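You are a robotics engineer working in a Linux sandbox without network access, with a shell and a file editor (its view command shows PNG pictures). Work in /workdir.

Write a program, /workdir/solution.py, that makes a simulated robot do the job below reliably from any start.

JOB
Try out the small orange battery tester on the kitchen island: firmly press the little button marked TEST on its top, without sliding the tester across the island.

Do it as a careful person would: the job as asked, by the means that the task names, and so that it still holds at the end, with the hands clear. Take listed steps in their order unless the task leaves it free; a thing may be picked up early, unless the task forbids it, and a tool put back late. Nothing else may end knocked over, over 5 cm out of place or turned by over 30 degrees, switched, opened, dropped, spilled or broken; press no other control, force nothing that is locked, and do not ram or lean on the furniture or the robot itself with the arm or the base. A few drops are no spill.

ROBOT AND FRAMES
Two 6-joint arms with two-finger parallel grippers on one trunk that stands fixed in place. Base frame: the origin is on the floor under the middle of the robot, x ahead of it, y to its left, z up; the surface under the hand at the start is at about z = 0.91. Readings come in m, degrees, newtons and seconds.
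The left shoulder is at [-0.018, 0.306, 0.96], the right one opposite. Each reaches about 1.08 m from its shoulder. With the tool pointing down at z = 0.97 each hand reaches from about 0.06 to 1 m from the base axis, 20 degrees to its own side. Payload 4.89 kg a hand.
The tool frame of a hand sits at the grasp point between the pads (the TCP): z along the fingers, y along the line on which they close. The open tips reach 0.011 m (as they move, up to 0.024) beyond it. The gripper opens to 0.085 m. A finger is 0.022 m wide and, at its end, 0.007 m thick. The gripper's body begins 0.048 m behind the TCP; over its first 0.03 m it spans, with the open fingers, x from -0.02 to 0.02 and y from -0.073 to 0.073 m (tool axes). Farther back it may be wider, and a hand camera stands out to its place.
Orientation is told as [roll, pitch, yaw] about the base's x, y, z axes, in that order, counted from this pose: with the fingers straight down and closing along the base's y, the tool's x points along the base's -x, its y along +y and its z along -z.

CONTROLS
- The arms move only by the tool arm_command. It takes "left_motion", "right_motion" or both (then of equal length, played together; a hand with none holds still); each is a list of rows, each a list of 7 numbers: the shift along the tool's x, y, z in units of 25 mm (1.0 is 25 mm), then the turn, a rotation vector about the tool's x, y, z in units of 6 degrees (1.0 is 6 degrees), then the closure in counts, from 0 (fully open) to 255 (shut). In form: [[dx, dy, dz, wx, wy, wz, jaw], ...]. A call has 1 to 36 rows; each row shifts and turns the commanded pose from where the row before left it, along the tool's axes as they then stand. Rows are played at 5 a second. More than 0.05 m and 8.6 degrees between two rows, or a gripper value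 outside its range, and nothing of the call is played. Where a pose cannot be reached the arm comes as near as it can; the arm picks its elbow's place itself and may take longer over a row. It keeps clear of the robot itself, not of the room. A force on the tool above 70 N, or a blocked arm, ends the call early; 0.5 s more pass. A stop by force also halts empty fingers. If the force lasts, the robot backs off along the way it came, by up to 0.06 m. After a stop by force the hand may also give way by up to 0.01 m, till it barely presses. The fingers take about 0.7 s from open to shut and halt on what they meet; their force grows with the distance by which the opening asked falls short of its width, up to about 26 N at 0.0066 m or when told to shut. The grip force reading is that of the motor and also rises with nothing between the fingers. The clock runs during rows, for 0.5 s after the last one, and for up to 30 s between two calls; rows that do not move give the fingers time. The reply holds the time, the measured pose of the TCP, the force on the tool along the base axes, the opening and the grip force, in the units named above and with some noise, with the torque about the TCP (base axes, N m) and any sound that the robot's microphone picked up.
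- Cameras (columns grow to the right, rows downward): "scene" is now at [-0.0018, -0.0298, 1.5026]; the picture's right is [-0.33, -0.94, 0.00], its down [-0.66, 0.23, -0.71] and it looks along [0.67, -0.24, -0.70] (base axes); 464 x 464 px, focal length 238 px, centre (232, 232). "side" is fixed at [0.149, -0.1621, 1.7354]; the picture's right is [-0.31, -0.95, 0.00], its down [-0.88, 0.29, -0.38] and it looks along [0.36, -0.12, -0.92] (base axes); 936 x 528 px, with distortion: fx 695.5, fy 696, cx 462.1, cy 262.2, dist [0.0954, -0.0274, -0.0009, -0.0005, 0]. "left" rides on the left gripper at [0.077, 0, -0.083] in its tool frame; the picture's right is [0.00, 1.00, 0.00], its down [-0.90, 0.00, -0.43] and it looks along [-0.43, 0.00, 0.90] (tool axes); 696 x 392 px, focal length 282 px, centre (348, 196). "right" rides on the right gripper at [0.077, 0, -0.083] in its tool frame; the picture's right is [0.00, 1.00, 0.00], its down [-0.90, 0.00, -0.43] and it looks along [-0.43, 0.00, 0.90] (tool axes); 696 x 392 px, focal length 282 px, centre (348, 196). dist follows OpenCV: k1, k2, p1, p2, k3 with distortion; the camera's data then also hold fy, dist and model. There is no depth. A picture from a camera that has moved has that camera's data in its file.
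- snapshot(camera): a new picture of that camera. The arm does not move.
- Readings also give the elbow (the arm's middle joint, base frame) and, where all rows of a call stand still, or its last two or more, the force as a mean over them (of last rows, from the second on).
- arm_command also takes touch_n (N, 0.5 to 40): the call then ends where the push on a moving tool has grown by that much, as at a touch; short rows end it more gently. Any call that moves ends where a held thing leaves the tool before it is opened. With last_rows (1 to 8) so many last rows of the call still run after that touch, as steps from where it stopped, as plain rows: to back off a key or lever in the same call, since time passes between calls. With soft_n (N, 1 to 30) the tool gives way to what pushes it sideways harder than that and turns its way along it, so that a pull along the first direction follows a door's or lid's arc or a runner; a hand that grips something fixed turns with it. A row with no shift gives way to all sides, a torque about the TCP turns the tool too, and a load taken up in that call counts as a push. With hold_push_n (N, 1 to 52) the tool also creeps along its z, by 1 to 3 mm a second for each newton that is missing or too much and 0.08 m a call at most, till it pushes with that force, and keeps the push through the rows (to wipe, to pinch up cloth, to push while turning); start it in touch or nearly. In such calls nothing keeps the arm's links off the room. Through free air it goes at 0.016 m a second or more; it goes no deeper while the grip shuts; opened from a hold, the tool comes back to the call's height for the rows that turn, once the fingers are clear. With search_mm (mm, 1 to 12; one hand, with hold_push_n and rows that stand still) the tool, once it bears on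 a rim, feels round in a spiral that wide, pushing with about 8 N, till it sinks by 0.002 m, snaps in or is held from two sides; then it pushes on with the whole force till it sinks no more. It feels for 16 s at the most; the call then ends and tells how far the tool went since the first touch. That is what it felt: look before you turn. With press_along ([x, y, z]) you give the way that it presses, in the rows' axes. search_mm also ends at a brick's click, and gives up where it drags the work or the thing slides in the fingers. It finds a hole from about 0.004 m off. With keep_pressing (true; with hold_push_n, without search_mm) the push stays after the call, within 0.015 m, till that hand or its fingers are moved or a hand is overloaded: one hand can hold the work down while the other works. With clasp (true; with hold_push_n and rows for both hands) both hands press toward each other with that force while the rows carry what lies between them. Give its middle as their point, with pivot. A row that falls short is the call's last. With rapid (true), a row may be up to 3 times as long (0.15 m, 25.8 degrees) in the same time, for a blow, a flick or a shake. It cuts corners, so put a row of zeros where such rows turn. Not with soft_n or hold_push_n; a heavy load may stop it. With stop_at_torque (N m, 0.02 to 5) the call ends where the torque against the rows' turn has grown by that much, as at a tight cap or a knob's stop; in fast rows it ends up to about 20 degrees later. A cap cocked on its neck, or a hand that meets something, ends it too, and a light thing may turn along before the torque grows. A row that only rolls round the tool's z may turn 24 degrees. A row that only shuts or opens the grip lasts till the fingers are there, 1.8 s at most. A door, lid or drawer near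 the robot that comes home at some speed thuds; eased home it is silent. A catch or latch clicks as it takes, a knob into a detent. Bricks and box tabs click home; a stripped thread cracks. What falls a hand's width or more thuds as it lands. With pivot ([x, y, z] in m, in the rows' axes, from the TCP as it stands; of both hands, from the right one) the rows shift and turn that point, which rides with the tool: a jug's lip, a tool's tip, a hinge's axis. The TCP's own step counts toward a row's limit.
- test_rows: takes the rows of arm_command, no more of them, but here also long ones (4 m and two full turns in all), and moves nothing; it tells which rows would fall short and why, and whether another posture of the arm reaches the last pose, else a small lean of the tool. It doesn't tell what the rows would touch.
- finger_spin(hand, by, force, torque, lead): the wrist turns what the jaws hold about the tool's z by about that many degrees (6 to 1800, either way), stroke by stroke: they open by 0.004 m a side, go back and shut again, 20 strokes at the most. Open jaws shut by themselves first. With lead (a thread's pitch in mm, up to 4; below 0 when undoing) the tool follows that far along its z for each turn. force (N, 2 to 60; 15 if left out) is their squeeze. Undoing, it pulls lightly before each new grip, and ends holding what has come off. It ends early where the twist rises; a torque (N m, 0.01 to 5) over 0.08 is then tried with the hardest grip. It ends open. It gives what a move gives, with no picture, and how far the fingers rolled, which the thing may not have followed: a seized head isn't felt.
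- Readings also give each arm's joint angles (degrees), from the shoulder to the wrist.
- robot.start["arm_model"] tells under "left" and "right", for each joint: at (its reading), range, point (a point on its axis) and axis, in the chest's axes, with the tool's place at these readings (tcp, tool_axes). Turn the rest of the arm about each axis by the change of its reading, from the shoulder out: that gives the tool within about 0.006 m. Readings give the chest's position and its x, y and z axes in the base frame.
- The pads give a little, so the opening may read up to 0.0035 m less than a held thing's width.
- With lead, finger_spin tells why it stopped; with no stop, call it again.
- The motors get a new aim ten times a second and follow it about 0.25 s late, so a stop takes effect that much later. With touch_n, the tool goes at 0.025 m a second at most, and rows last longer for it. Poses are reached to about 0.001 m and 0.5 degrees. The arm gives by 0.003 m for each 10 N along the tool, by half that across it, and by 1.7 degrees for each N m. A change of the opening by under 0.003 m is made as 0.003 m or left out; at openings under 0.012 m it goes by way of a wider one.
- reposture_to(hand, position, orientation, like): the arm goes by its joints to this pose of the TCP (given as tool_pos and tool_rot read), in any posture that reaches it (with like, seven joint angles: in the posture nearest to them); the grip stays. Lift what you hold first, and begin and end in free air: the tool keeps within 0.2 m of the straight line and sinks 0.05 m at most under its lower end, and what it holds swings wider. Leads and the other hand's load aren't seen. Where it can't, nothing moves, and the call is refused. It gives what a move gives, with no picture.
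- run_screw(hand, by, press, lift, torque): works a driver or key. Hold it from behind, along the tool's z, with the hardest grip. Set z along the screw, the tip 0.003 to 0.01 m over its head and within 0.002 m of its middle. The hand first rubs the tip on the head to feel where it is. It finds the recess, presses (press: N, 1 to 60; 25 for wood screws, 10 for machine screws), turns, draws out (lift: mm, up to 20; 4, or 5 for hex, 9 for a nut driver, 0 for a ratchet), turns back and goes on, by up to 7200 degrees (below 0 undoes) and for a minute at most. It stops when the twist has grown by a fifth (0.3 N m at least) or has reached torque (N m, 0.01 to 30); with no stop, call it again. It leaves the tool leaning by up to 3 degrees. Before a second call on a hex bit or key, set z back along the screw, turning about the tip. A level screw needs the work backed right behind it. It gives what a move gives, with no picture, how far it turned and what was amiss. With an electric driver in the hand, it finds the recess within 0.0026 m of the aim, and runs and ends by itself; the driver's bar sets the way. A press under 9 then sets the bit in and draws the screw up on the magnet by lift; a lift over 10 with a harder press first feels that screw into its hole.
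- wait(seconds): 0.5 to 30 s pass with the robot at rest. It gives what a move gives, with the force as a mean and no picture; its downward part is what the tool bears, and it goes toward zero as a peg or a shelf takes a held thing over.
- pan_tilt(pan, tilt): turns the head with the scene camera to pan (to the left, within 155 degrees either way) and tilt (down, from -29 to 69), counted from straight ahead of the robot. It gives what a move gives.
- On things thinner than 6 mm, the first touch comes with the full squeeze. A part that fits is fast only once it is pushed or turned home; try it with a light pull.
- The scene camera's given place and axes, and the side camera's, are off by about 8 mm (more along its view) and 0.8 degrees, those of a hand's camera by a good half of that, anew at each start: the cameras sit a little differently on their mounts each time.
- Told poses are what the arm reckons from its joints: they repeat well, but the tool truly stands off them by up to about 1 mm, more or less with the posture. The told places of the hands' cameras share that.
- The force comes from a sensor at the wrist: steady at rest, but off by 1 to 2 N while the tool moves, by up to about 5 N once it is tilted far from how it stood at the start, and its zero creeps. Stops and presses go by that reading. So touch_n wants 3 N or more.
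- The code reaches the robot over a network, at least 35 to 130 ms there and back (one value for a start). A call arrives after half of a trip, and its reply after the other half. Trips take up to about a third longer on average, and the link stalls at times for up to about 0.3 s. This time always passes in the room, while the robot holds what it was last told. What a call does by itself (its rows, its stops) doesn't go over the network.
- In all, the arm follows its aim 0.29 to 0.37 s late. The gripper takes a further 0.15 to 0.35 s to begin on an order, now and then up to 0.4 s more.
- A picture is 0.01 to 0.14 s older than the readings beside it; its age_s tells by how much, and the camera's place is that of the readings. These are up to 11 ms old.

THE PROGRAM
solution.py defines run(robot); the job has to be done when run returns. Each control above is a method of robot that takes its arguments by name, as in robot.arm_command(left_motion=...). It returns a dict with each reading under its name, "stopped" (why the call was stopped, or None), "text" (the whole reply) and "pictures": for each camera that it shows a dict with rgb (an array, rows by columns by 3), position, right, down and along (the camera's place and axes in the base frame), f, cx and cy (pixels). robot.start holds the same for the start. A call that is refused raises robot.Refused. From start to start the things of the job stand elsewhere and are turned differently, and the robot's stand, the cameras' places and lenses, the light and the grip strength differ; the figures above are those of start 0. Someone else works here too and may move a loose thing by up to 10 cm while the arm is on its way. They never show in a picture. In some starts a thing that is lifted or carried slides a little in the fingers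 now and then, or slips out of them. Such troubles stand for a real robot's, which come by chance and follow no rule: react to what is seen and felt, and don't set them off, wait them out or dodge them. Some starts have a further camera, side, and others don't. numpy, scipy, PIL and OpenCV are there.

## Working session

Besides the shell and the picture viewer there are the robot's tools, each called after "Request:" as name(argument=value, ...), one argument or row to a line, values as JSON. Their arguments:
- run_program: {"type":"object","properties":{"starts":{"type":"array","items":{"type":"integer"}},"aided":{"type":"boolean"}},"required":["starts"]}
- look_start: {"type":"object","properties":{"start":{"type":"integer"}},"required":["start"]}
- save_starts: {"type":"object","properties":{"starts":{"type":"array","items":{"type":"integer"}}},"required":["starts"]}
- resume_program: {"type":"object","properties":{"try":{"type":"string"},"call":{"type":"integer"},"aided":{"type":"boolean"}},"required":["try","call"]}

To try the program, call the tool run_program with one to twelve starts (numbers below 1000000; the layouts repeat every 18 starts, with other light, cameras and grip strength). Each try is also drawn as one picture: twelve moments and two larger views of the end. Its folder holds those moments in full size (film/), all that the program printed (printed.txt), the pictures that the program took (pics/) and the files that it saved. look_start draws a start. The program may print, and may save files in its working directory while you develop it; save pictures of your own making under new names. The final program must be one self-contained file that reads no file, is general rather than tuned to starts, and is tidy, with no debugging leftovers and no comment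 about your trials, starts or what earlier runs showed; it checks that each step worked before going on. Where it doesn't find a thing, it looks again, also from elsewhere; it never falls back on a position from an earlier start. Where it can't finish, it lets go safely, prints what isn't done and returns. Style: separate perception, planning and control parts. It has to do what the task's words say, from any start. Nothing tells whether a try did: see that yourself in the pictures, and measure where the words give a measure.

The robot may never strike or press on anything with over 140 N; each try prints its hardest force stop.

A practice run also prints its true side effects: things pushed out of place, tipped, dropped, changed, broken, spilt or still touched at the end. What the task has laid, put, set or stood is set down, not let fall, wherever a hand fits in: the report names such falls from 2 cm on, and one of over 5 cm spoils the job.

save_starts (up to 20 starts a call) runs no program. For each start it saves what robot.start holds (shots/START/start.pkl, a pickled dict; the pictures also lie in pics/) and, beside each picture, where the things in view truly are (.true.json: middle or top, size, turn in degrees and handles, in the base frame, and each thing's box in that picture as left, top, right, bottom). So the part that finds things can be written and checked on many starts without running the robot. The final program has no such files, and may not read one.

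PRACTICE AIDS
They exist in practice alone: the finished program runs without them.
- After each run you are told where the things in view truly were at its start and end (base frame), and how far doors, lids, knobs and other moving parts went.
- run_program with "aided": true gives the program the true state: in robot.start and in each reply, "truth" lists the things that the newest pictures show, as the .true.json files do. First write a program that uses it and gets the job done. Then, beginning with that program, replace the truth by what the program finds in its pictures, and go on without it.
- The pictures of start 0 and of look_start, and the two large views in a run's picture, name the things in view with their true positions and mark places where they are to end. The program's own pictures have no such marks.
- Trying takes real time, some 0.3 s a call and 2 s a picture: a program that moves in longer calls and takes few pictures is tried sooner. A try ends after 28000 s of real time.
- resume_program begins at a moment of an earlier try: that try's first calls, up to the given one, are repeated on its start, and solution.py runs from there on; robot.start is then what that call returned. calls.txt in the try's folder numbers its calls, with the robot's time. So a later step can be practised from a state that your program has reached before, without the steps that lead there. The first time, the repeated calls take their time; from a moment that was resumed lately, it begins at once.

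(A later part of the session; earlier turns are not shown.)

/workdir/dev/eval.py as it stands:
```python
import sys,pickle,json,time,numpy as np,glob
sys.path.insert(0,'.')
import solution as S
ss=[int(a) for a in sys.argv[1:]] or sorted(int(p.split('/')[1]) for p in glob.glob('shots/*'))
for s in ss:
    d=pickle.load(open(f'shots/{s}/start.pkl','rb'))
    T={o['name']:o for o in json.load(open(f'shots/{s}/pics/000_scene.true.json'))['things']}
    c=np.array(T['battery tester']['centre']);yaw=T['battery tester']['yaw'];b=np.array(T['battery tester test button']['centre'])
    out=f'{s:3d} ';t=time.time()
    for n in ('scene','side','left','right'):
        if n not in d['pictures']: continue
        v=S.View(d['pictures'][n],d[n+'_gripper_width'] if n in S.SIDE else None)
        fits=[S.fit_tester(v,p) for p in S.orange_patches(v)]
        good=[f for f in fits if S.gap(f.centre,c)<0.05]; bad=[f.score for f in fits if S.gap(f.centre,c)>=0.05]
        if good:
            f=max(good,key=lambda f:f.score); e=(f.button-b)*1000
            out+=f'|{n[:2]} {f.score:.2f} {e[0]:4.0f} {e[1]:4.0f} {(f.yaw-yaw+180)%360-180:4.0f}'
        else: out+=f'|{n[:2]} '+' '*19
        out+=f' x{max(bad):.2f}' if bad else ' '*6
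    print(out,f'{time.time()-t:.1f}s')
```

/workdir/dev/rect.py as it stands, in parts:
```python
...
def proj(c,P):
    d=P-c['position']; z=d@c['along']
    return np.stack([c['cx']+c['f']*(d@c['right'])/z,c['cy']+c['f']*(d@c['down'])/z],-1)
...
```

View /workdir/runs/004_start8/film.png

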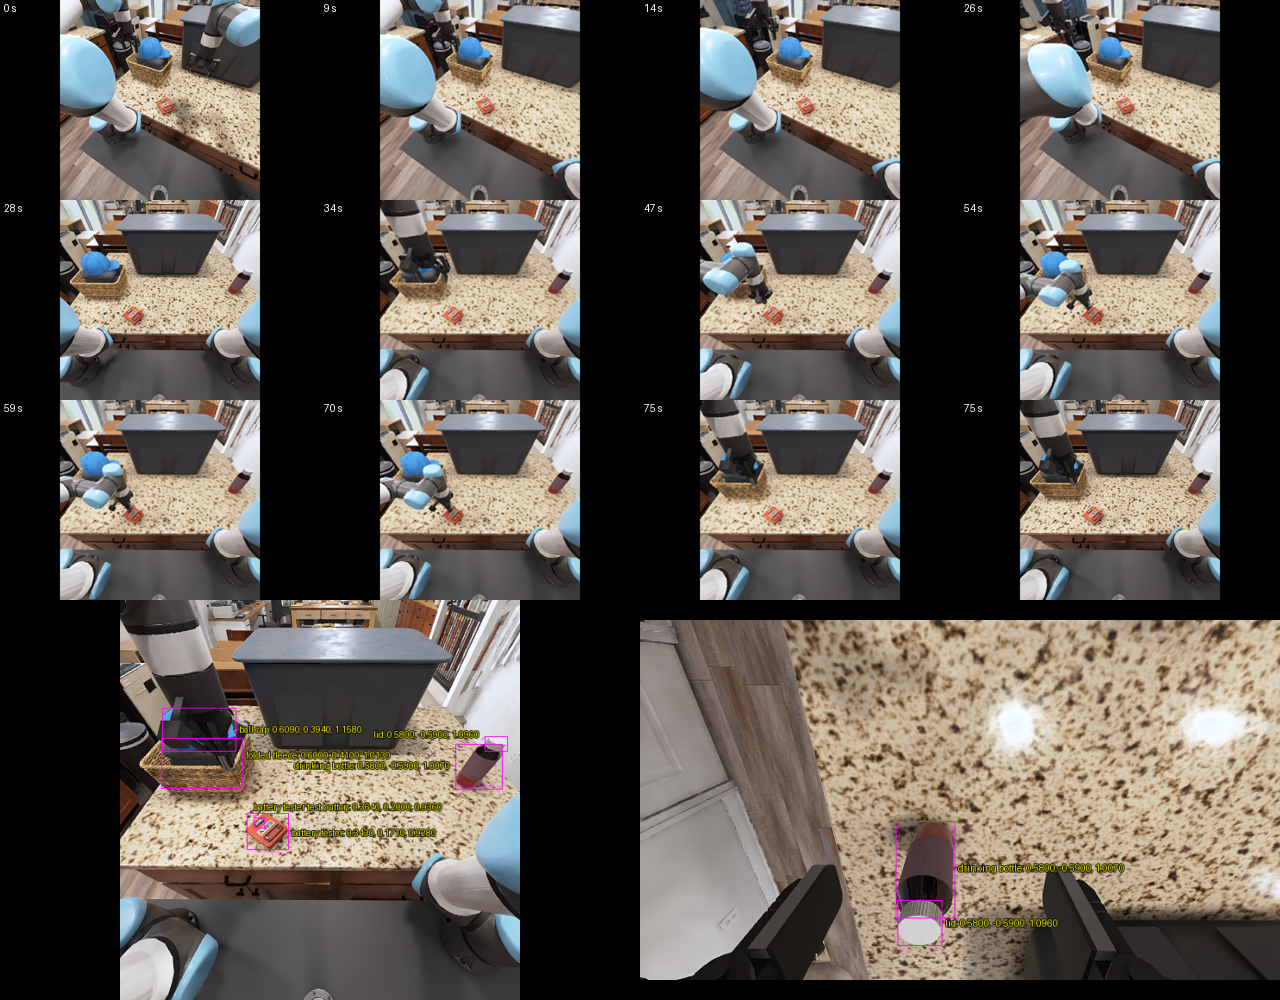

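```bash
cd /workdir; cat runs/004_start8/calls.txt | head -20; ls runs/004_start8/film runs/004_start8/pics; python3 -c "
import pickle,numpy as np
for s in range(36):
    d=pickle.load(open(f'shots/{s}/start.pkl','rb'))
    print(s,d['left_joint angles'][:2],d['right_joint angles'][:2],np.round(d['arm_model']['left']['point'][1],2),np.round(d['arm_model']['right']['point'][1],2))
"
```

```text
1 3.9 s arm_command
2 9.1 s arm_command
3 10.6 s arm_command
4 12.4 s arm_command
5 14.1 s arm_command
6 16.0 s arm_command
7 21.0 s arm_command
8 26.1 s arm_command
9 27.6 s pan_tilt
10 27.7 s snapshot
11 29.6 s arm_command
12 34.0 s arm_command
13 34.1 s snapshot
14 37.2 s arm_command
15 46.6 s arm_command
16 46.8 s snapshot
17 49.7 s arm_command
18 49.8 s snapshot
19 53.8 s arm_command
20 53.9 s snapshot
runs/004_start8/film:
00_0s.png
01_9s.png
02_14s.png
03_26s.png
04_28s.png
05_34s.png
06_47s.png
07_54s.png
08_59s.png
09_70s.png
10_75s.png
11_75s.png

runs/004_start8/pics:
000_left.json
000_left.png
000_right.json
000_right.png
000_scene.json
000_scene.png
000_side.json
000_side.png
014_scene.json
014_scene.png
018_left.json
018_left.png
022_left.json
022_left.png
024_left.json
024_left.png
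027_left.json
027_left.png
044_left.json
044_left.png
0 [34.2, 13.8] [-35.3, -31.9] [-0.02  0.31  0.  ] [ 0.14 -0.31  0.  ]
1 [-39.2, -29.4] [42.4, 10.1] [0.15 0.31 0.  ] [-0.03 -0.32  0.  ]
2 [21.8, -0.7] [-11.4, 7.1] [0.01 0.29 0.  ] [ 0.09 -0.28  0.  ]
3 [32.2, -2.2] [-6.9, -1.1] [-0.01  0.3   0.  ] [ 0.08 -0.28  0.  ]
4 [40.0, 7.8] [-48.7, -11.7] [-0.03  0.31  0.  ] [ 0.16 -0.33  0.  ]
5 [29.8, 8.3] [-35.7, -10.5] [-0.01  0.3   0.  ] [ 0.14 -0.31  0.  ]
6 [26.4, 4.3] [-18.2, 10.3] [-0.   0.3  0. ] [ 0.1  -0.29  0.  ]
7 [17.6, -4.7] [2.9, -6.8] [0.02 0.29 0.  ] [ 0.05 -0.28  0.  ]
8 [-28.0, -13.6] [36.3, 16.1] [0.12 0.3  0.  ] [-0.02 -0.31  0.  ]
9 [28.0, 6.2] [-16.0, -0.9] [-0.   0.3  0. ] [ 0.1  -0.29  0.  ]
10 [22.6, 0.1] [0.2, -8.6] [0.01 0.29 0.  ] [ 0.06 -0.28  0.  ]
11 [25.5, 3.5] [-5.6, -4.8] [0.  0.3 0. ] [ 0.07 -0.28  0.  ]
12 [27.3, 5.3] [-8.9, -17.1] [-0.   0.3  0. ] [ 0.08 -0.28  0.  ]
13 [18.5, -4.1] [1.3, 7.7] [0.02 0.29 0.  ] [ 0.06 -0.28  0.  ]
14 [-0.6, -9.8] [29.4, -5.7] [0.06 0.28 0.  ] [-0.01 -0.3   0.  ]
15 [-1.3, -10.5] [26.4, 4.3] [0.06 0.28 0.  ] [-0.  -0.3  0. ]
16 [2.3, -6.8] [26.8, 5.0] [0.05 0.28 0.  ] [-0.  -0.3  0. ]
17 [42.8, 9.9] [-47.6, -7.0] [-0.03  0.32  0.  ] [ 0.16 -0.33  0.  ]
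18 [36.4, 16.1] [-33.8, -5.8] [-0.02  0.31  0.  ] [ 0.14 -0.31  0.  ]
19 [-39.5, -34.7] [39.8, 6.9] [0.15 0.31 0.  ] [-0.03 -0.31  0.  ]
20 [14.1, 4.6] [1.1, -7.1] [0.03 0.29 0.  ] [ 0.06 -0.28  0.  ]
21 [15.7, 6.2] [0.0, -8.8] [0.02 0.29 0.  ] [ 0.06 -0.28  0.  ]
22 [39.3, 5.9] [-36.8, -34.3] [-0.03  0.31  0.  ] [ 0.14 -0.31  0.  ]
23 [32.0, 11.0] [-24.9, -2.2] [-0.01  0.3   0.  ] [ 0.12 -0.29  0.  ]
24 [26.1, 4.3] [-6.5, -14.4] [-0.   0.3  0. ] [ 0.08 -0.28  0.  ]
25 [30.9, -4.2] [6.9, -3.0] [-0.01  0.3   0.  ] [ 0.04 -0.28  0.  ]
26 [-35.8, -4.5] [36.0, 16.1] [0.14 0.31 0.  ] [-0.02 -0.31  0.  ]
27 [28.9, 7.2] [-25.1, 1.3] [-0.01  0.3   0.  ] [ 0.12 -0.3   0.  ]
28 [13.0, 3.3] [-13.3, 10.4] [0.03 0.29 0.  ] [ 0.09 -0.29  0.  ]
29 [12.5, 3.2] [-3.4, 3.3] [0.03 0.29 0.  ] [ 0.07 -0.28  0.  ]
30 [18.6, 9.4] [-22.6, -8.5] [0.02 0.29 0.  ] [ 0.11 -0.29  0.  ]
31 [1.6, 8.3] [17.2, -5.3] [0.06 0.28 0.  ] [ 0.02 -0.29  0.  ]
32 [-5.5, -14.4] [20.7, -2.1] [0.07 0.28 0.  ] [ 0.01 -0.29  0.  ]
33 [-4.5, -12.2] [34.2, -0.4] [0.07 0.28 0.  ] [-0.02 -0.31  0.  ]
34 [-1.7, -11.0] [27.5, 5.7] [0.06 0.28 0.  ] [-0.  -0.3  0. ]
35 [33.9, 13.6] [-33.6, -11.2] [-0.02  0.31  0.  ] [ 0.14 -0.31  0.  ]
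```

```bash
cd /workdir; cat > solution.py <<'EOF'
"""Press the TEST button of the orange battery tester on the kitchen island.

Lengths are in m, angles in degrees and forces in N; places are in the base frame.
"""
from collections import namedtuple

import cv2
import numpy as np
from scipy import ndimage, optimize
from scipy.spatial import cKDTree
from scipy.spatial.transform import Rotation

UP = np.array([0.0, 0.0, 1.0])

# The island and the tester. The tester's y runs from its button to its battery bay.
ISLAND_Z = 0.91
FACE_Z = ISLAND_Z + 0.024
RAIL_Z = FACE_Z + 0.005
BUTTON_Z = FACE_Z + 0.005
BODY_HALF = (0.045, 0.055)
BUTTON_Y, BUTTON_HALF = -0.036, (0.018, 0.009)
DISPLAY_Y, DISPLAY_HALF = -0.004, (0.030, 0.011)
BAY_Y, BAY_HALF, BAY_INNER_HALF = 0.032, (0.034, 0.015), (0.028, 0.009)

# The arms: where each turns on the trunk, and how far its wrist stands inward of that axis.
SIDE = {"left": 1.0, "right": -1.0}
ARM_FOOT = {hand: np.array([0.06, 0.42 * side]) for hand, side in SIDE.items()}
WRIST_OFFSET = 0.133

# The hand, in its tool frame. Balls (x, y, z, radius) cover the gripper, the camera and the wrist.
OPEN, SHUT = 0, 255
MAX_OPENING = 0.085
FINGERS_DOWN = np.diag([-1.0, 1.0, -1.0])
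TIP_HALF = np.array([0.011, 0.007])
TIP_REACH_OPEN, TIP_REACH_SHUT = 0.011, 0.024
WRIST_Z = -0.242
CAMERA_MOUNT = {"position": np.array([0.077, 0.0, -0.083]), "right": np.array([0.0, 1.0, 0.0]),
                "down": np.array([-0.903, 0.0, -0.429]), "along": np.array([-0.429, 0.0, 0.903])}
HAND_BALLS = np.array([[0.0, 0.035, -0.05, 0.035], [0.0, -0.035, -0.05, 0.035],
                       [0.077, 0.0, -0.083, 0.03], [0.0, 0.0, WRIST_Z, 0.075]])

Pose = namedtuple("Pose", "position axes")
Sighting = namedtuple("Sighting", "centre yaw button eye score")


class Setback(Exception):
    """A step did not work; the job may be taken up again from a new look."""


def turn(vector):
    """The rotation matrix of a rotation vector in degrees."""
    return Rotation.from_rotvec(vector, degrees=True).as_matrix()


def gap(a, b):
    """The level distance between two places."""
    return float(np.linalg.norm(a[:2] - b[:2]))


# ---------------------------------------------------------------- perception

MIN_ROOM_CAMERA_SCORE, MIN_HAND_CAMERA_SCORE = 0.55, 0.7
MIN_SHARE_IN_VIEW = 0.5
CELL = 0.004


def project(camera, points):
    """The pixels (column, row) of points; those outside the lens's field go far off the picture."""
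    rays = points - camera["position"]
    depth = rays @ camera["along"]
    x = rays @ camera["right"] / np.maximum(depth, 1e-3)
    y = rays @ camera["down"] / np.maximum(depth, 1e-3)
    seen = depth > 1e-3
    if camera.get("dist") is not None:
        k1, k2, p1, p2, k3 = camera["dist"]
        r2 = x * x + y * y
        seen &= r2 < 1.5 * (camera["cx"] ** 2 + camera["cy"] ** 2) / camera["f"] ** 2
        radial = 1 + r2 * (k1 + r2 * (k2 + r2 * k3))
        x, y = (x * radial + 2 * p1 * x * y + p2 * (r2 + 2 * x * x),
                y * radial + 2 * p2 * x * y + p1 * (r2 + 2 * y * y))
    pixels = np.stack([camera["cx"] + camera["f"] * x,
                       camera["cy"] + camera.get("fy", camera["f"]) * y], axis=-1)
    return np.where(seen[..., None], pixels, -1e4)


def level_grid(xs, ys, z):
    x, y = np.meshgrid(xs, ys, indexing="ij")
    return np.stack([x, y, np.full_like(x, z)], axis=-1)


def within(points, middle_y, half):
    """Which points, in the tester's frame, lie in a rectangle on its centre line."""
    return (np.abs(points[..., 0]) < half[0]) & (np.abs(points[..., 1] - middle_y) < half[1])


def face_pattern():
    """Points on and around the tester, in its frame, and whether each is orange."""
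    points = level_grid(np.arange(-0.059, 0.06, 0.002), np.arange(-0.0695, 0.071, 0.002), FACE_Z)
    face = within(points, 0, np.subtract(BODY_HALF, 0.0025))
    around = ~within(points, 0, np.add(BODY_HALF, 0.0065))
    button = within(points, BUTTON_Y, BUTTON_HALF)
    rails = within(points, BAY_Y, BAY_HALF) & ~within(points, BAY_Y, BAY_INNER_HALF)
    orange = face & ~button & ~rails & ~within(points, DISPLAY_Y, DISPLAY_HALF)
    points[button, 2] = BUTTON_Z
    points[rails, 2] = RAIL_Z
    points[around, 2] = (ISLAND_Z + FACE_Z) / 2
    return points[face | around], orange[face | around].astype(float)


PATTERN_POINTS, PATTERN_ORANGE = face_pattern()


def finger_mask(camera, opening):
    """The pixels of a hand camera's picture that the gripper may cover."""
    mounted = {**camera, **CAMERA_MOUNT}
    reach = np.interp(opening, [0.0, MAX_OPENING], [TIP_REACH_SHUT, TIP_REACH_OPEN]) + 0.003
    inner = opening / 2 - 0.005
    mask = np.zeros(camera["rgb"].shape[:2], np.uint8)
    for side in (-1, 1):
        tip = [[x, side * y, reach] for x in (-0.013, 0.013) for y in (inner, inner + 0.022)]
        root = [[x, side * y, -0.05] for x in (-0.02, 0.02) for y in (inner / 2, 0.052 + opening / 3)]
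        outline = project(mounted, np.array(tip + root)).astype(np.int32)
        cv2.fillConvexPoly(mask, cv2.convexHull(outline), 1)
    mask[-20:] = 1
    return mask > 0


class View:
    """How orange and how pale a picture is. For a hand's camera, opening is that of its fingers."""

    def __init__(self, camera, opening=None):
        self.camera = camera
        self.min_score = MIN_ROOM_CAMERA_SCORE if opening is None else MIN_HAND_CAMERA_SCORE
        red, green, blue = np.moveaxis(camera["rgb"].astype(np.float32), -1, 0)
        tint = (red - 2 * green + blue) / (red + green + blue + 60)
        orange = np.clip((tint - np.median(tint)) / 0.15, 0, 1)
        hidden = False if opening is None else finger_mask(camera, opening)
        self.orange = np.where(hidden, np.nan, cv2.GaussianBlur(orange, (0, 0), 0.8))
        self.pale = np.where(hidden, np.nan, np.minimum(red, blue))

    def sample(self, image, points):
        """The image's values at these places; NaN where they are not in view."""
        pixels = project(self.camera, points)
        return ndimage.map_coordinates(image, [pixels[..., 1], pixels[..., 0]], order=1, cval=np.nan)


def orange_patches(view):
    """The middles of the orange patches at the island's height that are about the tester's size."""
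    grid = level_grid(np.arange(0.15, 1.05, CELL), np.arange(-0.9, 0.9, CELL), FACE_Z)
    values = view.sample(view.orange, grid)
    middles = []
    for level in (0.5, 0.3, 0.15):
        orange = ndimage.binary_fill_holes(ndimage.binary_closing(values > level, iterations=2))
        labels, _ = ndimage.label(ndimage.binary_opening(orange, iterations=2))
        shares = np.bincount(labels.ravel()) * CELL ** 2 / (4 * np.prod(BODY_HALF))
        for label in np.flatnonzero((shares > 0.3) & (shares < 2.5)):
            middle = grid[labels == label].mean(axis=0)
            if all(gap(middle, known) > 0.012 for known in middles):
                middles.append(middle)
    return middles


def pattern_score(view, x, y, yaw):
    """The correlation of the picture with the tester's face at this place and turn."""
    values = view.sample(view.orange, PATTERN_POINTS @ turn(yaw * UP).T + [x, y, 0.0])
    seen = np.isfinite(values)
    if seen.mean() < MIN_SHARE_IN_VIEW:
        return 0.0
    a, b = values[seen] - values[seen].mean(), PATTERN_ORANGE[seen] - PATTERN_ORANGE[seen].mean()
    return float(a @ b / (np.linalg.norm(a) * np.linalg.norm(b) + 1e-9))


def fit_tester(view, guess):
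    """The best fit of the tester's face near a place, refined from each quarter of a turn."""
    def misfit(trial):
        x_mm, y_mm, yaw = trial
        return -pattern_score(view, x_mm / 1000, y_mm / 1000, yaw)

    def refine(trial):
        options = {"initial_simplex": trial + np.vstack([np.zeros(3), 4 * np.eye(3)]), "xatol": 0.05}
        return optimize.minimize(misfit, trial, method="Nelder-Mead", options=options)

    def trials(quarter):
        shifts = (-18, -9, 0, 9, 18)
        return [np.array([guess[0] * 1000 + dx, guess[1] * 1000 + dy, 90 * quarter + yaw])
                for dx in shifts for dy in shifts for yaw in range(0, 90, 15)]

    best = min((refine(min(trials(quarter), key=misfit)) for quarter in range(4)), key=lambda fit: fit.fun)
    centre, yaw = np.append(best.x[:2] / 1000, 0.0), float(best.x[2])
    button = centre + turn(yaw * UP) @ [0.0, BUTTON_Y, BUTTON_Z]
    return Sighting(centre, yaw, button, view.camera["position"], float(-best.fun))


def find_tester(views):
    """The best sighting of the tester in these views, or None."""
    fits = [(fit_tester(view, patch), view.min_score) for view in views for patch in orange_patches(view)]
    return max((fit for fit, least in fits if fit.score >= least), key=lambda fit: fit.score, default=None)


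def find_clutter(view, tester):
    """The places (x, y) beside and behind the tester where something covers the pale island top."""
    x, y, _ = tester.button
    grid = level_grid(np.arange(x - 0.04, x + 0.3, CELL), np.arange(y - 0.3, y + 0.3, CELL), ISLAND_Z)
    pale = view.sample(view.pale, grid)
    own = within((grid - tester.centre) @ turn(tester.yaw * UP), 0, np.add(BODY_HALF, 0.02))
    dark = (pale < 0.45 * np.nanpercentile(pale, 80)) & ~own
    covered = ndimage.uniform_filter(dark.astype(float), 7) > 0.8
    labels, _ = ndimage.label(covered)
    large = np.bincount(labels.ravel()) * CELL ** 2 > 0.0012
    return grid[covered & large[labels]][:, :2]


def cancel_camera_offset(looks):
    """The button's place from two looks (sighting, pose), the hand turned differently about its axis.

    An error in the camera's mounting turns with the hand while the button stays, so the two can be
    told apart. Returns the place and the size of that error.
    """
    blocks = []
    for sighting, pose in looks:
        ray = sighting.button - sighting.eye
        onto_face = np.eye(3) - np.outer(ray / ray[2], UP)
        blocks.append(np.hstack([np.eye(2), (onto_face @ pose.axes)[:2, :2]]))
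    solved = np.linalg.solve(np.vstack(blocks), np.concatenate([seen.button[:2] for seen, _ in looks]))
    return np.append(solved[:2], BUTTON_Z), float(np.linalg.norm(solved[2:]))


# ------------------------------------------------------------------ planning

TRAVEL_Z, TRAVEL_REACH = 1.25, 0.62
PARKING_X, PARKING_Y = 0.45, 0.38
MAX_SWING = 28.0
LOOK_DISTANCE, LOOK_TWIST = 0.085, 50.0
HOVER_HEIGHT = 0.02
CLUTTER_FLARE, CLEARANCE = 0.2, 0.02


def choose_hand(tester):
    return "left" if tester.button[1] > 0 else "right"


def swing_room(hand, wrist):
    """How far inward of its limit the wrist is, and which way is inward.

    An arm swung farther outward turns its shoulder forward into the island's edge.
    """
    swing = np.radians(MAX_SWING)
    inward = np.array([np.sin(swing), -SIDE[hand] * np.cos(swing)])
    return float((wrist[:2] - ARM_FOOT[hand]) @ inward) - WRIST_OFFSET, inward


def high_pose(hand, place):
    """The upright pose at travel height over a place, or as near to it as the arm easily reaches."""
    out = np.asarray(place[:2]) - ARM_FOOT[hand]
    reached = ARM_FOOT[hand] + out * min(1.0, TRAVEL_REACH / np.linalg.norm(out))
    return Pose(np.append(reached, TRAVEL_Z), FINGERS_DOWN)


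def parking_pose(hand):
    return high_pose(hand, (PARKING_X, SIDE[hand] * PARKING_Y))


def overview_pose(hand, tester):
    """The high pose from which the hand's camera shows the tester and what stands around it."""
    place = np.array([max(tester.centre[0] - 0.08, 0.3), tester.centre[1]])
    room, inward = swing_room(hand, place)
    return high_pose(hand, place + inward * max(0.0, -room))


def pointing_pose(button, axes):
    """The pose for a close look: the tool's axis points at the button."""
    return Pose(button - axes[:, 2] * (LOOK_DISTANCE + TIP_REACH_SHUT), axes)


def pressing_pose(button, axes, height):
    """The pose with the lowest part of the shut fingertips this high over the button's middle."""
    lowest = np.append(TIP_HALF * np.clip(-axes[2, :2] / 0.1, -1, 1), TIP_REACH_SHUT)
    return Pose(button + height * UP - axes @ lowest, axes)


def choose_axes(hand, tester, clutter):
    """The tool's axes for the press, and those for a look with the hand turned aside.

    The fingertips lie along the button. The tool stands upright if there is room; else it leans away
    from the clutter, which is taken to be tall and to widen upward.
    """
    along_button = (tester.yaw + 90) % 180 - 90
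    yaws = [yaw for yaw in (along_button, along_button - np.copysign(180, along_button)) if abs(yaw) < 120]
    leans = [np.zeros(3)] + [lean * np.array([np.sin(way), -np.cos(way), 0.0])
                             for lean in (10, 18, 25) for way in np.radians([0, 45, -45, 90, -90])]
    nearest = cKDTree(clutter)

    def axes_of(lean, yaw):
        return turn(lean) @ turn(yaw * UP) @ FINGERS_DOWN

    def room(option):
        position, axes = pressing_pose(tester.button, axes_of(*option), 0.0)
        balls = position + HAND_BALLS[:, :3] @ axes.T
        free = nearest.query(balls[:, :2])[0] - HAND_BALLS[:, 3] - CLUTTER_FLARE * (balls[:, 2] - ISLAND_Z)
        return min(CLEARANCE, free.min(), CLEARANCE + swing_room(hand, position + WRIST_Z * axes[:, 2])[0])

    lean, yaw = max(((lean, yaw) for lean in leans for yaw in yaws), key=room)
    return axes_of(lean, yaw), axes_of(lean, yaw - np.copysign(LOOK_TWIST, yaw))


def way_between(pose, goal):
    """The shift (base axes) and the rotation vector (tool axes) from a pose to its goal."""
    twist = Rotation.from_matrix(pose.axes.T @ goal.axes).as_rotvec(degrees=True)
    return goal.position - pose.position, twist


def is_at(pose, goal):
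    shift, twist = way_between(pose, goal)
    return np.linalg.norm(shift) < 0.003 and np.linalg.norm(twist) < 1.5


def straight_rows(pose, goal, jaw):
    """Rows for arm_command that lead the tool to the goal on a straight line, turning evenly."""
    shift, twist = way_between(pose, goal)
    count = int(np.clip(np.ceil(max(np.linalg.norm(shift) / 0.03, np.linalg.norm(twist) / 6)), 1, 34))
    shift, twist = shift / count, twist / count
    return [[*((pose.axes @ turn(k * twist)).T @ shift / 0.025).tolist(), *(twist / 6).tolist(), jaw]
            for k in range(count)]


# ------------------------------------------------------------------- control

ATTEMPTS = 5
GUARD_N = 8.0
FIRM_N, PAST_CLICK_N, MAX_PUSH_N = 12.0, 5.0, 45.0
PRESS_STEP, MAX_PRESS_STEPS = 0.0015, 26
HEIGHT_TOLERANCE = 0.005
MAX_CAMERA_OFFSET = 0.03
SAME_VIEW_TOLERANCE, NEARER_VIEW_TOLERANCE = 0.003, 0.007
HEAD_VIEWS = ((0, 50), (35, 50), (-35, 50), (0, 30), (0, 65))
HAND_VIEWS = ((0.33, 0.35), (0.5, 0.3), (0.5, 0.0), (0.33, 0.0))


class Body:
    """The robot's arms and cameras, with the newest readings."""

    def __init__(self, robot):
        self.robot = robot
        self.readings = robot.start
        self.jaw = {hand: OPEN for hand in SIDE}
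        self.perch = {hand: high_pose(hand, self.pose(hand).position) for hand in SIDE}

    def pose(self, hand):
        tilt = Rotation.from_euler("xyz", self.readings[f"{hand}_tool_rot"], degrees=True).as_matrix()
        return Pose(np.array(self.readings[f"{hand}_tool_pos"]), tilt @ FINGERS_DOWN)

    def opening(self, hand):
        return self.readings[f"{hand}_gripper_width"]

    def upward_force(self, hand):
        return self.readings.get(f"{hand}_mean force", self.readings[f"{hand}_force"])[2]

    def heard_click(self):
        return "click" in str(self.readings.get("heard"))

    def view(self, name, picture):
        return View(picture, self.opening(name) if name in SIDE else None)

    def look(self, name):
        return self.view(name, self.robot.snapshot(camera=name)["pictures"][name])

    def turn_head(self, pan, tilt):
        self.readings = self.robot.pan_tilt(pan=pan, tilt=tilt)

    def wait(self, seconds):
        self.readings = self.robot.wait(seconds=seconds)

    def play(self, hand, rows, still_rows, **options):
        rows = rows + [[0.0] * 6 + [self.jaw[hand]] for _ in range(still_rows)]
        self.readings = self.robot.arm_command(**{f"{hand}_motion": rows}, **options)
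        if self.readings["stopped"]:
            raise Setback(f"a move was stopped ({self.readings['stopped']})")

    def set_jaw(self, hand, jaw):
        self.jaw[hand] = jaw
        for _ in range(4):
            if abs(self.opening(hand) - MAX_OPENING * (1 - jaw / SHUT)) < 0.005:
                return
            self.play(hand, [], 5)
        raise Setback("the fingers did not follow")

    def move(self, hand, goal, **options):
        """Takes the unloaded hand to a pose on a straight line and checks that it arrived."""
        for _ in range(3):
            self.play(hand, straight_rows(self.pose(hand), goal, self.jaw[hand]), 1, **options)
            if is_at(self.pose(hand), goal):
                return
        raise Setback("the hand did not reach its goal")

    def shift(self, hand, by):
        """Shifts the commanded pose, whatever the hand bears on, and lets the force settle."""
        pose = self.pose(hand)
        self.play(hand, straight_rows(pose, Pose(pose.position + by, pose.axes), self.jaw[hand]), 2)

    def withdraw(self, hand):
        """Draws the hand back along its own axis if it is low, then up to where it came down from."""
        position, axes = self.pose(hand)
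        low_by = BUTTON_Z + TIP_REACH_SHUT + LOOK_DISTANCE - position[2]
        if low_by > 0.01:
            self.move(hand, Pose(position - low_by * axes[:, 2], axes))
        if not is_at(self.pose(hand), self.perch[hand]):
            self.move(hand, self.perch[hand])

    def travel(self, hand, goal):
        """Rises to travel height and goes to a pose there."""
        self.withdraw(hand)
        self.move(hand, goal)
        self.perch[hand] = goal


def sight(body, hand):
    """A sighting of the tester by this hand's camera, and the view that gave it."""
    for _ in range(2):
        view = body.look(hand)
        tester = find_tester([view])
        if tester:
            return tester, view
    raise Setback("the hand's camera does not show the tester")


def confirm_unmoved(sighting, earlier, tolerance):
    if gap(sighting.button, earlier.button) > tolerance:
        raise Setback("the tester is not where it was")


def search(body):
    """Looks for the tester with the arms out of the way: with the head, then with each hand."""
    for hand in SIDE:
        body.travel(hand, parking_pose(hand))
    for pan, tilt in HEAD_VIEWS:
        body.turn_head(pan, tilt)
        tester = find_tester([body.look("scene")])
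        if tester:
            return tester
    for hand in SIDE:
        body.set_jaw(hand, OPEN)
        for x, y in HAND_VIEWS:
            body.travel(hand, high_pose(hand, (x, SIDE[hand] * y)))
            tester = find_tester([body.look(hand)])
            if tester:
                return tester
        body.travel(hand, parking_pose(hand))
    raise Setback("the tester is nowhere to be seen")


def survey(body, hand, tester):
    """Gets the other hand out of the way and looks at the tester and its surroundings from above."""
    other = "right" if hand == "left" else "left"
    if SIDE[other] * body.pose(other).position[1] < PARKING_Y - 0.02:
        body.travel(other, parking_pose(other))
    body.travel(hand, overview_pose(hand, tester))
    body.set_jaw(hand, OPEN)
    tester, view = sight(body, hand)
    return tester, find_clutter(view, tester)


def take_aim(body, hand, tester, clutter):
    """Brings the shut fingertips over the button; returns its place, the tool's axes and a last sighting."""
    axes, aside = choose_axes(hand, tester, clutter)
    body.set_jaw(hand, SHUT)
    looks = []
    for look_axes in (axes, aside, axes):
        body.move(hand, pointing_pose(tester.button, look_axes), touch_n=GUARD_N)
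        close, _ = sight(body, hand)
        confirm_unmoved(close, tester, MAX_CAMERA_OFFSET)
        looks.append((close, body.pose(hand)))
    confirm_unmoved(close, looks[0][0], SAME_VIEW_TOLERANCE)
    button, offset = cancel_camera_offset(looks[1:])
    print("DBG", hand, [(s.button[:2].round(4).tolist(), round(s.yaw), round(s.score, 2)) for s in [tester] + [l[0] for l in looks]], button[:2].round(4), round(offset, 4), axes[:, 2].round(2))
    if offset > MAX_CAMERA_OFFSET:
        raise Setback("the looks at the tester disagree")
    body.move(hand, pressing_pose(button, axes, HOVER_HEIGHT), touch_n=GUARD_N)
    last, _ = sight(body, hand)
    print("DBG", last.button[:2].round(4), round(last.score, 2))
    confirm_unmoved(last, close, NEARER_VIEW_TOLERANCE)
    return button, axes, last


def press(body, hand, button, axes):
    """Pushes straight down in short steps till the button has clicked and is held firmly; lifts off."""
    body.move(hand, pressing_pose(button, axes, HEIGHT_TOLERANCE), touch_n=GUARD_N)
    body.wait(0.5)
    unloaded = body.upward_force(hand)
    lowest = pressing_pose(button, axes, -2 * HEIGHT_TOLERANCE).position[2]
    wanted, clicked, push, steps = MAX_PUSH_N, False, 0.0, 0
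    trace = []
    try:
        while push < wanted and body.pose(hand).position[2] > lowest and steps < MAX_PRESS_STEPS:
            steps += 1
            body.shift(hand, -PRESS_STEP * UP)
            push = body.upward_force(hand) - unloaded
            trace.append(f"{body.pose(hand).position[2]*1000-900:.1f}:{push:.1f}{'c'*body.heard_click()}")
            if body.heard_click() and not clicked:
                wanted, clicked = float(np.clip(push + PAST_CLICK_N, FIRM_N, MAX_PUSH_N)), True
        print("DBG", *trace, body.readings[f"{hand}_force"])
        if not clicked or push < FIRM_N:
            raise Setback("the button did not click home")
        body.wait(0.5)
    finally:
        body.shift(hand, (steps * PRESS_STEP + HOVER_HEIGHT - HEIGHT_TOLERANCE) * UP)
    return push


def report(body, hand, push, before):
    """Tells how the press went and whether the tester stayed in its place."""
    print(f"The TEST button clicked and was held down with {push:.0f} N.")
    after = find_tester([body.look(hand)])
    if after is None:
        print("Not checked: whether the tester stayed in place; the hand's camera does not show it.")
    elif gap(after.centre, before.centre) > SAME_VIEW_TOLERANCE:
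        print(f"Not as asked: the tester has moved by {1000 * gap(after.centre, before.centre):.0f} mm.")
    else:
        print("The tester stayed in place.")


def run(robot):
    body = Body(robot)
    troubles = (Setback, robot.Refused)
    tester = find_tester([body.view(*item) for item in robot.start["pictures"].items()])
    hand = None
    for _ in range(ATTEMPTS):
        try:
            tester = tester or search(body)
            hand = choose_hand(tester)
            tester, clutter = survey(body, hand, tester)
            button, axes, before = take_aim(body, hand, tester, clutter)
            push = press(body, hand, button, axes)
        except troubles as trouble:
            print(f"Setback: {trouble}.")
            tester = None
        else:
            report(body, hand, push, before)
            break
    else:
        print("Not done: the TEST button is not known to have been pressed home.")
    try:
        if hand:
            body.withdraw(hand)
    except troubles as trouble:
        print(f"Not done: the hand is not fully withdrawn: {trouble}.")
EOF
python3 dev/eval.py | awk '{print}' | cut -c1-130 | head -40; python3 -c "
from scipy.spatial import cKDTree; import numpy as np
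print(cKDTree(np.zeros((0,2))).query(np.zeros((2,2))))"
```

```text
  0 |sc 0.74   -3   11   -2 x0.46|si 0.90  -14   -1   -1 x0.49|le 0.85    3   -6   -0 x0.47|ri 0.85   -4   -2   -1 x0.50 4.0s
  1 |sc 0.75    7    4    1 x0.23|si 0.85    1    1   -1 x0.38|le 0.84    2  -12   -0 x0.46|ri 0.86    5    2    1 x0.31 2.1s
  2 |sc 0.65   -7   14   -0 x0.42|si 0.88    1    2   -0 x0.44|le 0.82    1   -3    0 x0.39|ri 0.76    0   -5  -10 x0.46 2.0s
  3 |sc 0.72   -3   -0   -1 x0.40|si 0.89    6   -2   -0 x0.50|le 0.85    1   -1   -1 x0.59|ri 0.86  -12    6   -0 x0.69 2.3s
  4 |sc 0.76    8   17    1 x0.36|si 0.89   -4   -2   -0 x0.47|le 0.82   -1   -1    0 x0.56|ri 0.85    7   -5    1 x0.47 2.4s
  5 |sc 0.72    3   10    0 x0.39|si 0.86   -1   -4    0 x0.45|le 0.85   -2   -1   -1 x0.18|ri 0.82   -1    3   -1 x0.49 2.9s
  6 |sc 0.79   -4   -3    1 x0.42|si 0.86    3    5    1 x0.31|le 0.86    1   -1    0      |ri 0.54    3  -20    2 x0.45 1.5s
  7 |sc 0.73   40   -1   -1 x0.41|si 0.88   -1   -4   -1      |le 0.87   -4   -0   -1 x0.51|ri 0.88   -0   -2   -0 x0.38 1.7s
  8 |sc 0.76    3    4    1 x0.33|si 0.86    8    3   -0 x0.27|le 0.70    0    7    1 x0.46|ri 0.84    6   -2   -4 x0.31 2.5s
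  9 |sc 0.78  -10   11    1 x0.42|si 0.86    4    1    1 x0.37|le 0.85   -4   -5    1 x0.24|ri                     x0.39 2.2s
 10 |sc 0.71    9   10   -1 x0.44|si 0.82    7    2   -0 x0.49|le 0.89   -3    1    1      |ri 0.87    4   -1    1 x0.43 2.2s
 11 |sc 0.74  -13    6    1 x0.41|si 0.84   -5   -5    0 x0.22|le 0.87   -0   -7   -0 x0.41|ri 0.84    3   -0   -0 x0.41 2.2s
 12 |sc 0.69   -8    2    1 x0.31|si 0.88   -1   -6    0 x0.47|le 0.83   -9    9    1 x0.33|ri 0.55  -41   25   89 x0.49 1.8s
 13 |sc 0.69    4  -12    2 x0.44|si 0.90    3  -11    0 x0.52|le                     x0.36|ri 0.83    4   -0    1 x0.43 2.4s
 14 |sc 0.73   12    5    1 x0.43|si 0.88   -2   -5    0 x0.58|le 0.87    2   -2   -1 x0.52|ri 0.88    2    1    1 x0.39 2.6s
 15 |sc 0.70    3   14    0 x0.42|si 0.89    9   -6    0 x0.41|le 0.89    1    0   -1 x0.34|ri 0.89    2   -0   -1       2.7s
 16 |sc 0.71   -5   15    0 x0.42|si 0.89  -11   -6    0      |le 0.86   -2    1   -0      |ri 0.89   -8   -5   -1 x0.54 2.0s
 17 |sc 0.78    1   13    0 x0.42|si 0.89  -15   13   -0 x0.48|le 0.85    2   -0   -0 x0.46|ri                           1.6s
 18 |sc 0.73   -6   13   -1 x0.46|si 0.88   13   -9   -0 x0.42|le 0.85   -5  -12   -1 x0.30|ri 0.86   -3   10   -0 x0.48 2.4s
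 19 |sc 0.76    3   13    1 x0.40|si 0.91   -0    3    0 x0.29|le 0.84    4   -6    1 x0.46|ri 0.84   -2   -3    1 x0.48 2.9s
 20 |sc 0.73   15    6    0 x0.41|si 0.89   -9    1   -0      |le 0.83    2   -8    0 x0.31|ri 0.86    1    2   -0 x0.45 1.6s
 21 |sc 0.72   -9    4   -1 x0.44|si 0.89    4    7   -1 x0.32|le 0.85    2   -3    0 x0.35|ri 0.87    5   -4   -1 x0.32 2.3s
 22 |sc 0.78    6    3   -1 x0.42|si 0.91    7    1    0 x0.45|le 0.82   -5   -1   -0 x0.48|ri 0.85    5    5    1 x0.43 2.2s
 23 |sc 0.76    3   -3   -0 x0.41|si 0.89    1   -4    1      |le 0.87    1    3    0      |ri 0.83    4    4   -2 x0.49 2.0s
 24 |sc 0.75    8   -6    0 x0.39|si 0.91   -8    6   -0 x0.40|le 0.85    2   -7    1 x0.45|ri 0.87    6    2   -0       2.0s
 25 |sc 0.76    7   -1   -0 x0.40|si 0.87  -10    6   -1 x0.30|le 0.85   -1    2   -1 x0.49|ri 0.90    7    1   -0 x0.41 2.0s
 26 |sc 0.75   -8   14    1 x0.43|si 0.85   -9   14    1 x0.41|le                     x0.36|ri 0.90    3   -0    0 x0.42 2.6s
 27 |sc 0.74   -2   -5    0 x0.38|si 0.83    4   -2    1 x0.42|le 0.85    2    2    0 x0.27|ri                     x0.47 2.0s
 28 |sc 0.77    8    3   -1 x0.44|si 0.85   -5   -0    0 x0.54|le                     x0.43|ri                     x0.50 2.6s
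 29 |sc 0.73    7   15    0 x0.43|si 0.87   -6    2    1 x0.55|le 0.84    0    3   -0 x0.38|ri 0.51  -17  -58  167 x0.41 2.2s
 30 |sc 0.70   -7    3   -0 x0.38|si 0.88    4    2    1 x0.41|le 0.82    3   -4    0 x0.22|ri 0.83   -4   -1   -0 x0.44 2.4s
 31 |sc 0.70    2   -5    0 x0.44|si 0.89    2    0    1 x0.52|le 0.84   -1   -5   -0 x0.40|ri 0.75    2  -62 -179 x0.41 3.4s
 32 |sc 0.72  -12    2    1 x0.45|si 0.86    6    1    1 x0.36|le 0.95    7   11    1 x0.59|ri 0.87   -3   -2   -0 x0.46 2.1s
 33 |sc 0.55  -53   51  174 x0.27|si 0.86    5    6   -1 x0.36|le 0.86   -4   -1   -0 x0.56|ri 0.85    1   -8   -1 x0.63 3.1s
 34 |sc 0.70   23   -2    1 x0.43|si 0.90    4    1   -1      |le 0.88    3   -2   -0 x0.42|ri 0.88   -0   -2   -1 x0.50 1.9s
 35 |sc 0.78   -2  -10   -0 x0.38|si 0.86    1   -3    0 x0.40|le 0.87   -3    4   -1      |ri 0.88   -1    5   -1 x0.42 1.9s
(array([inf, inf]), array([0, 0]))
```

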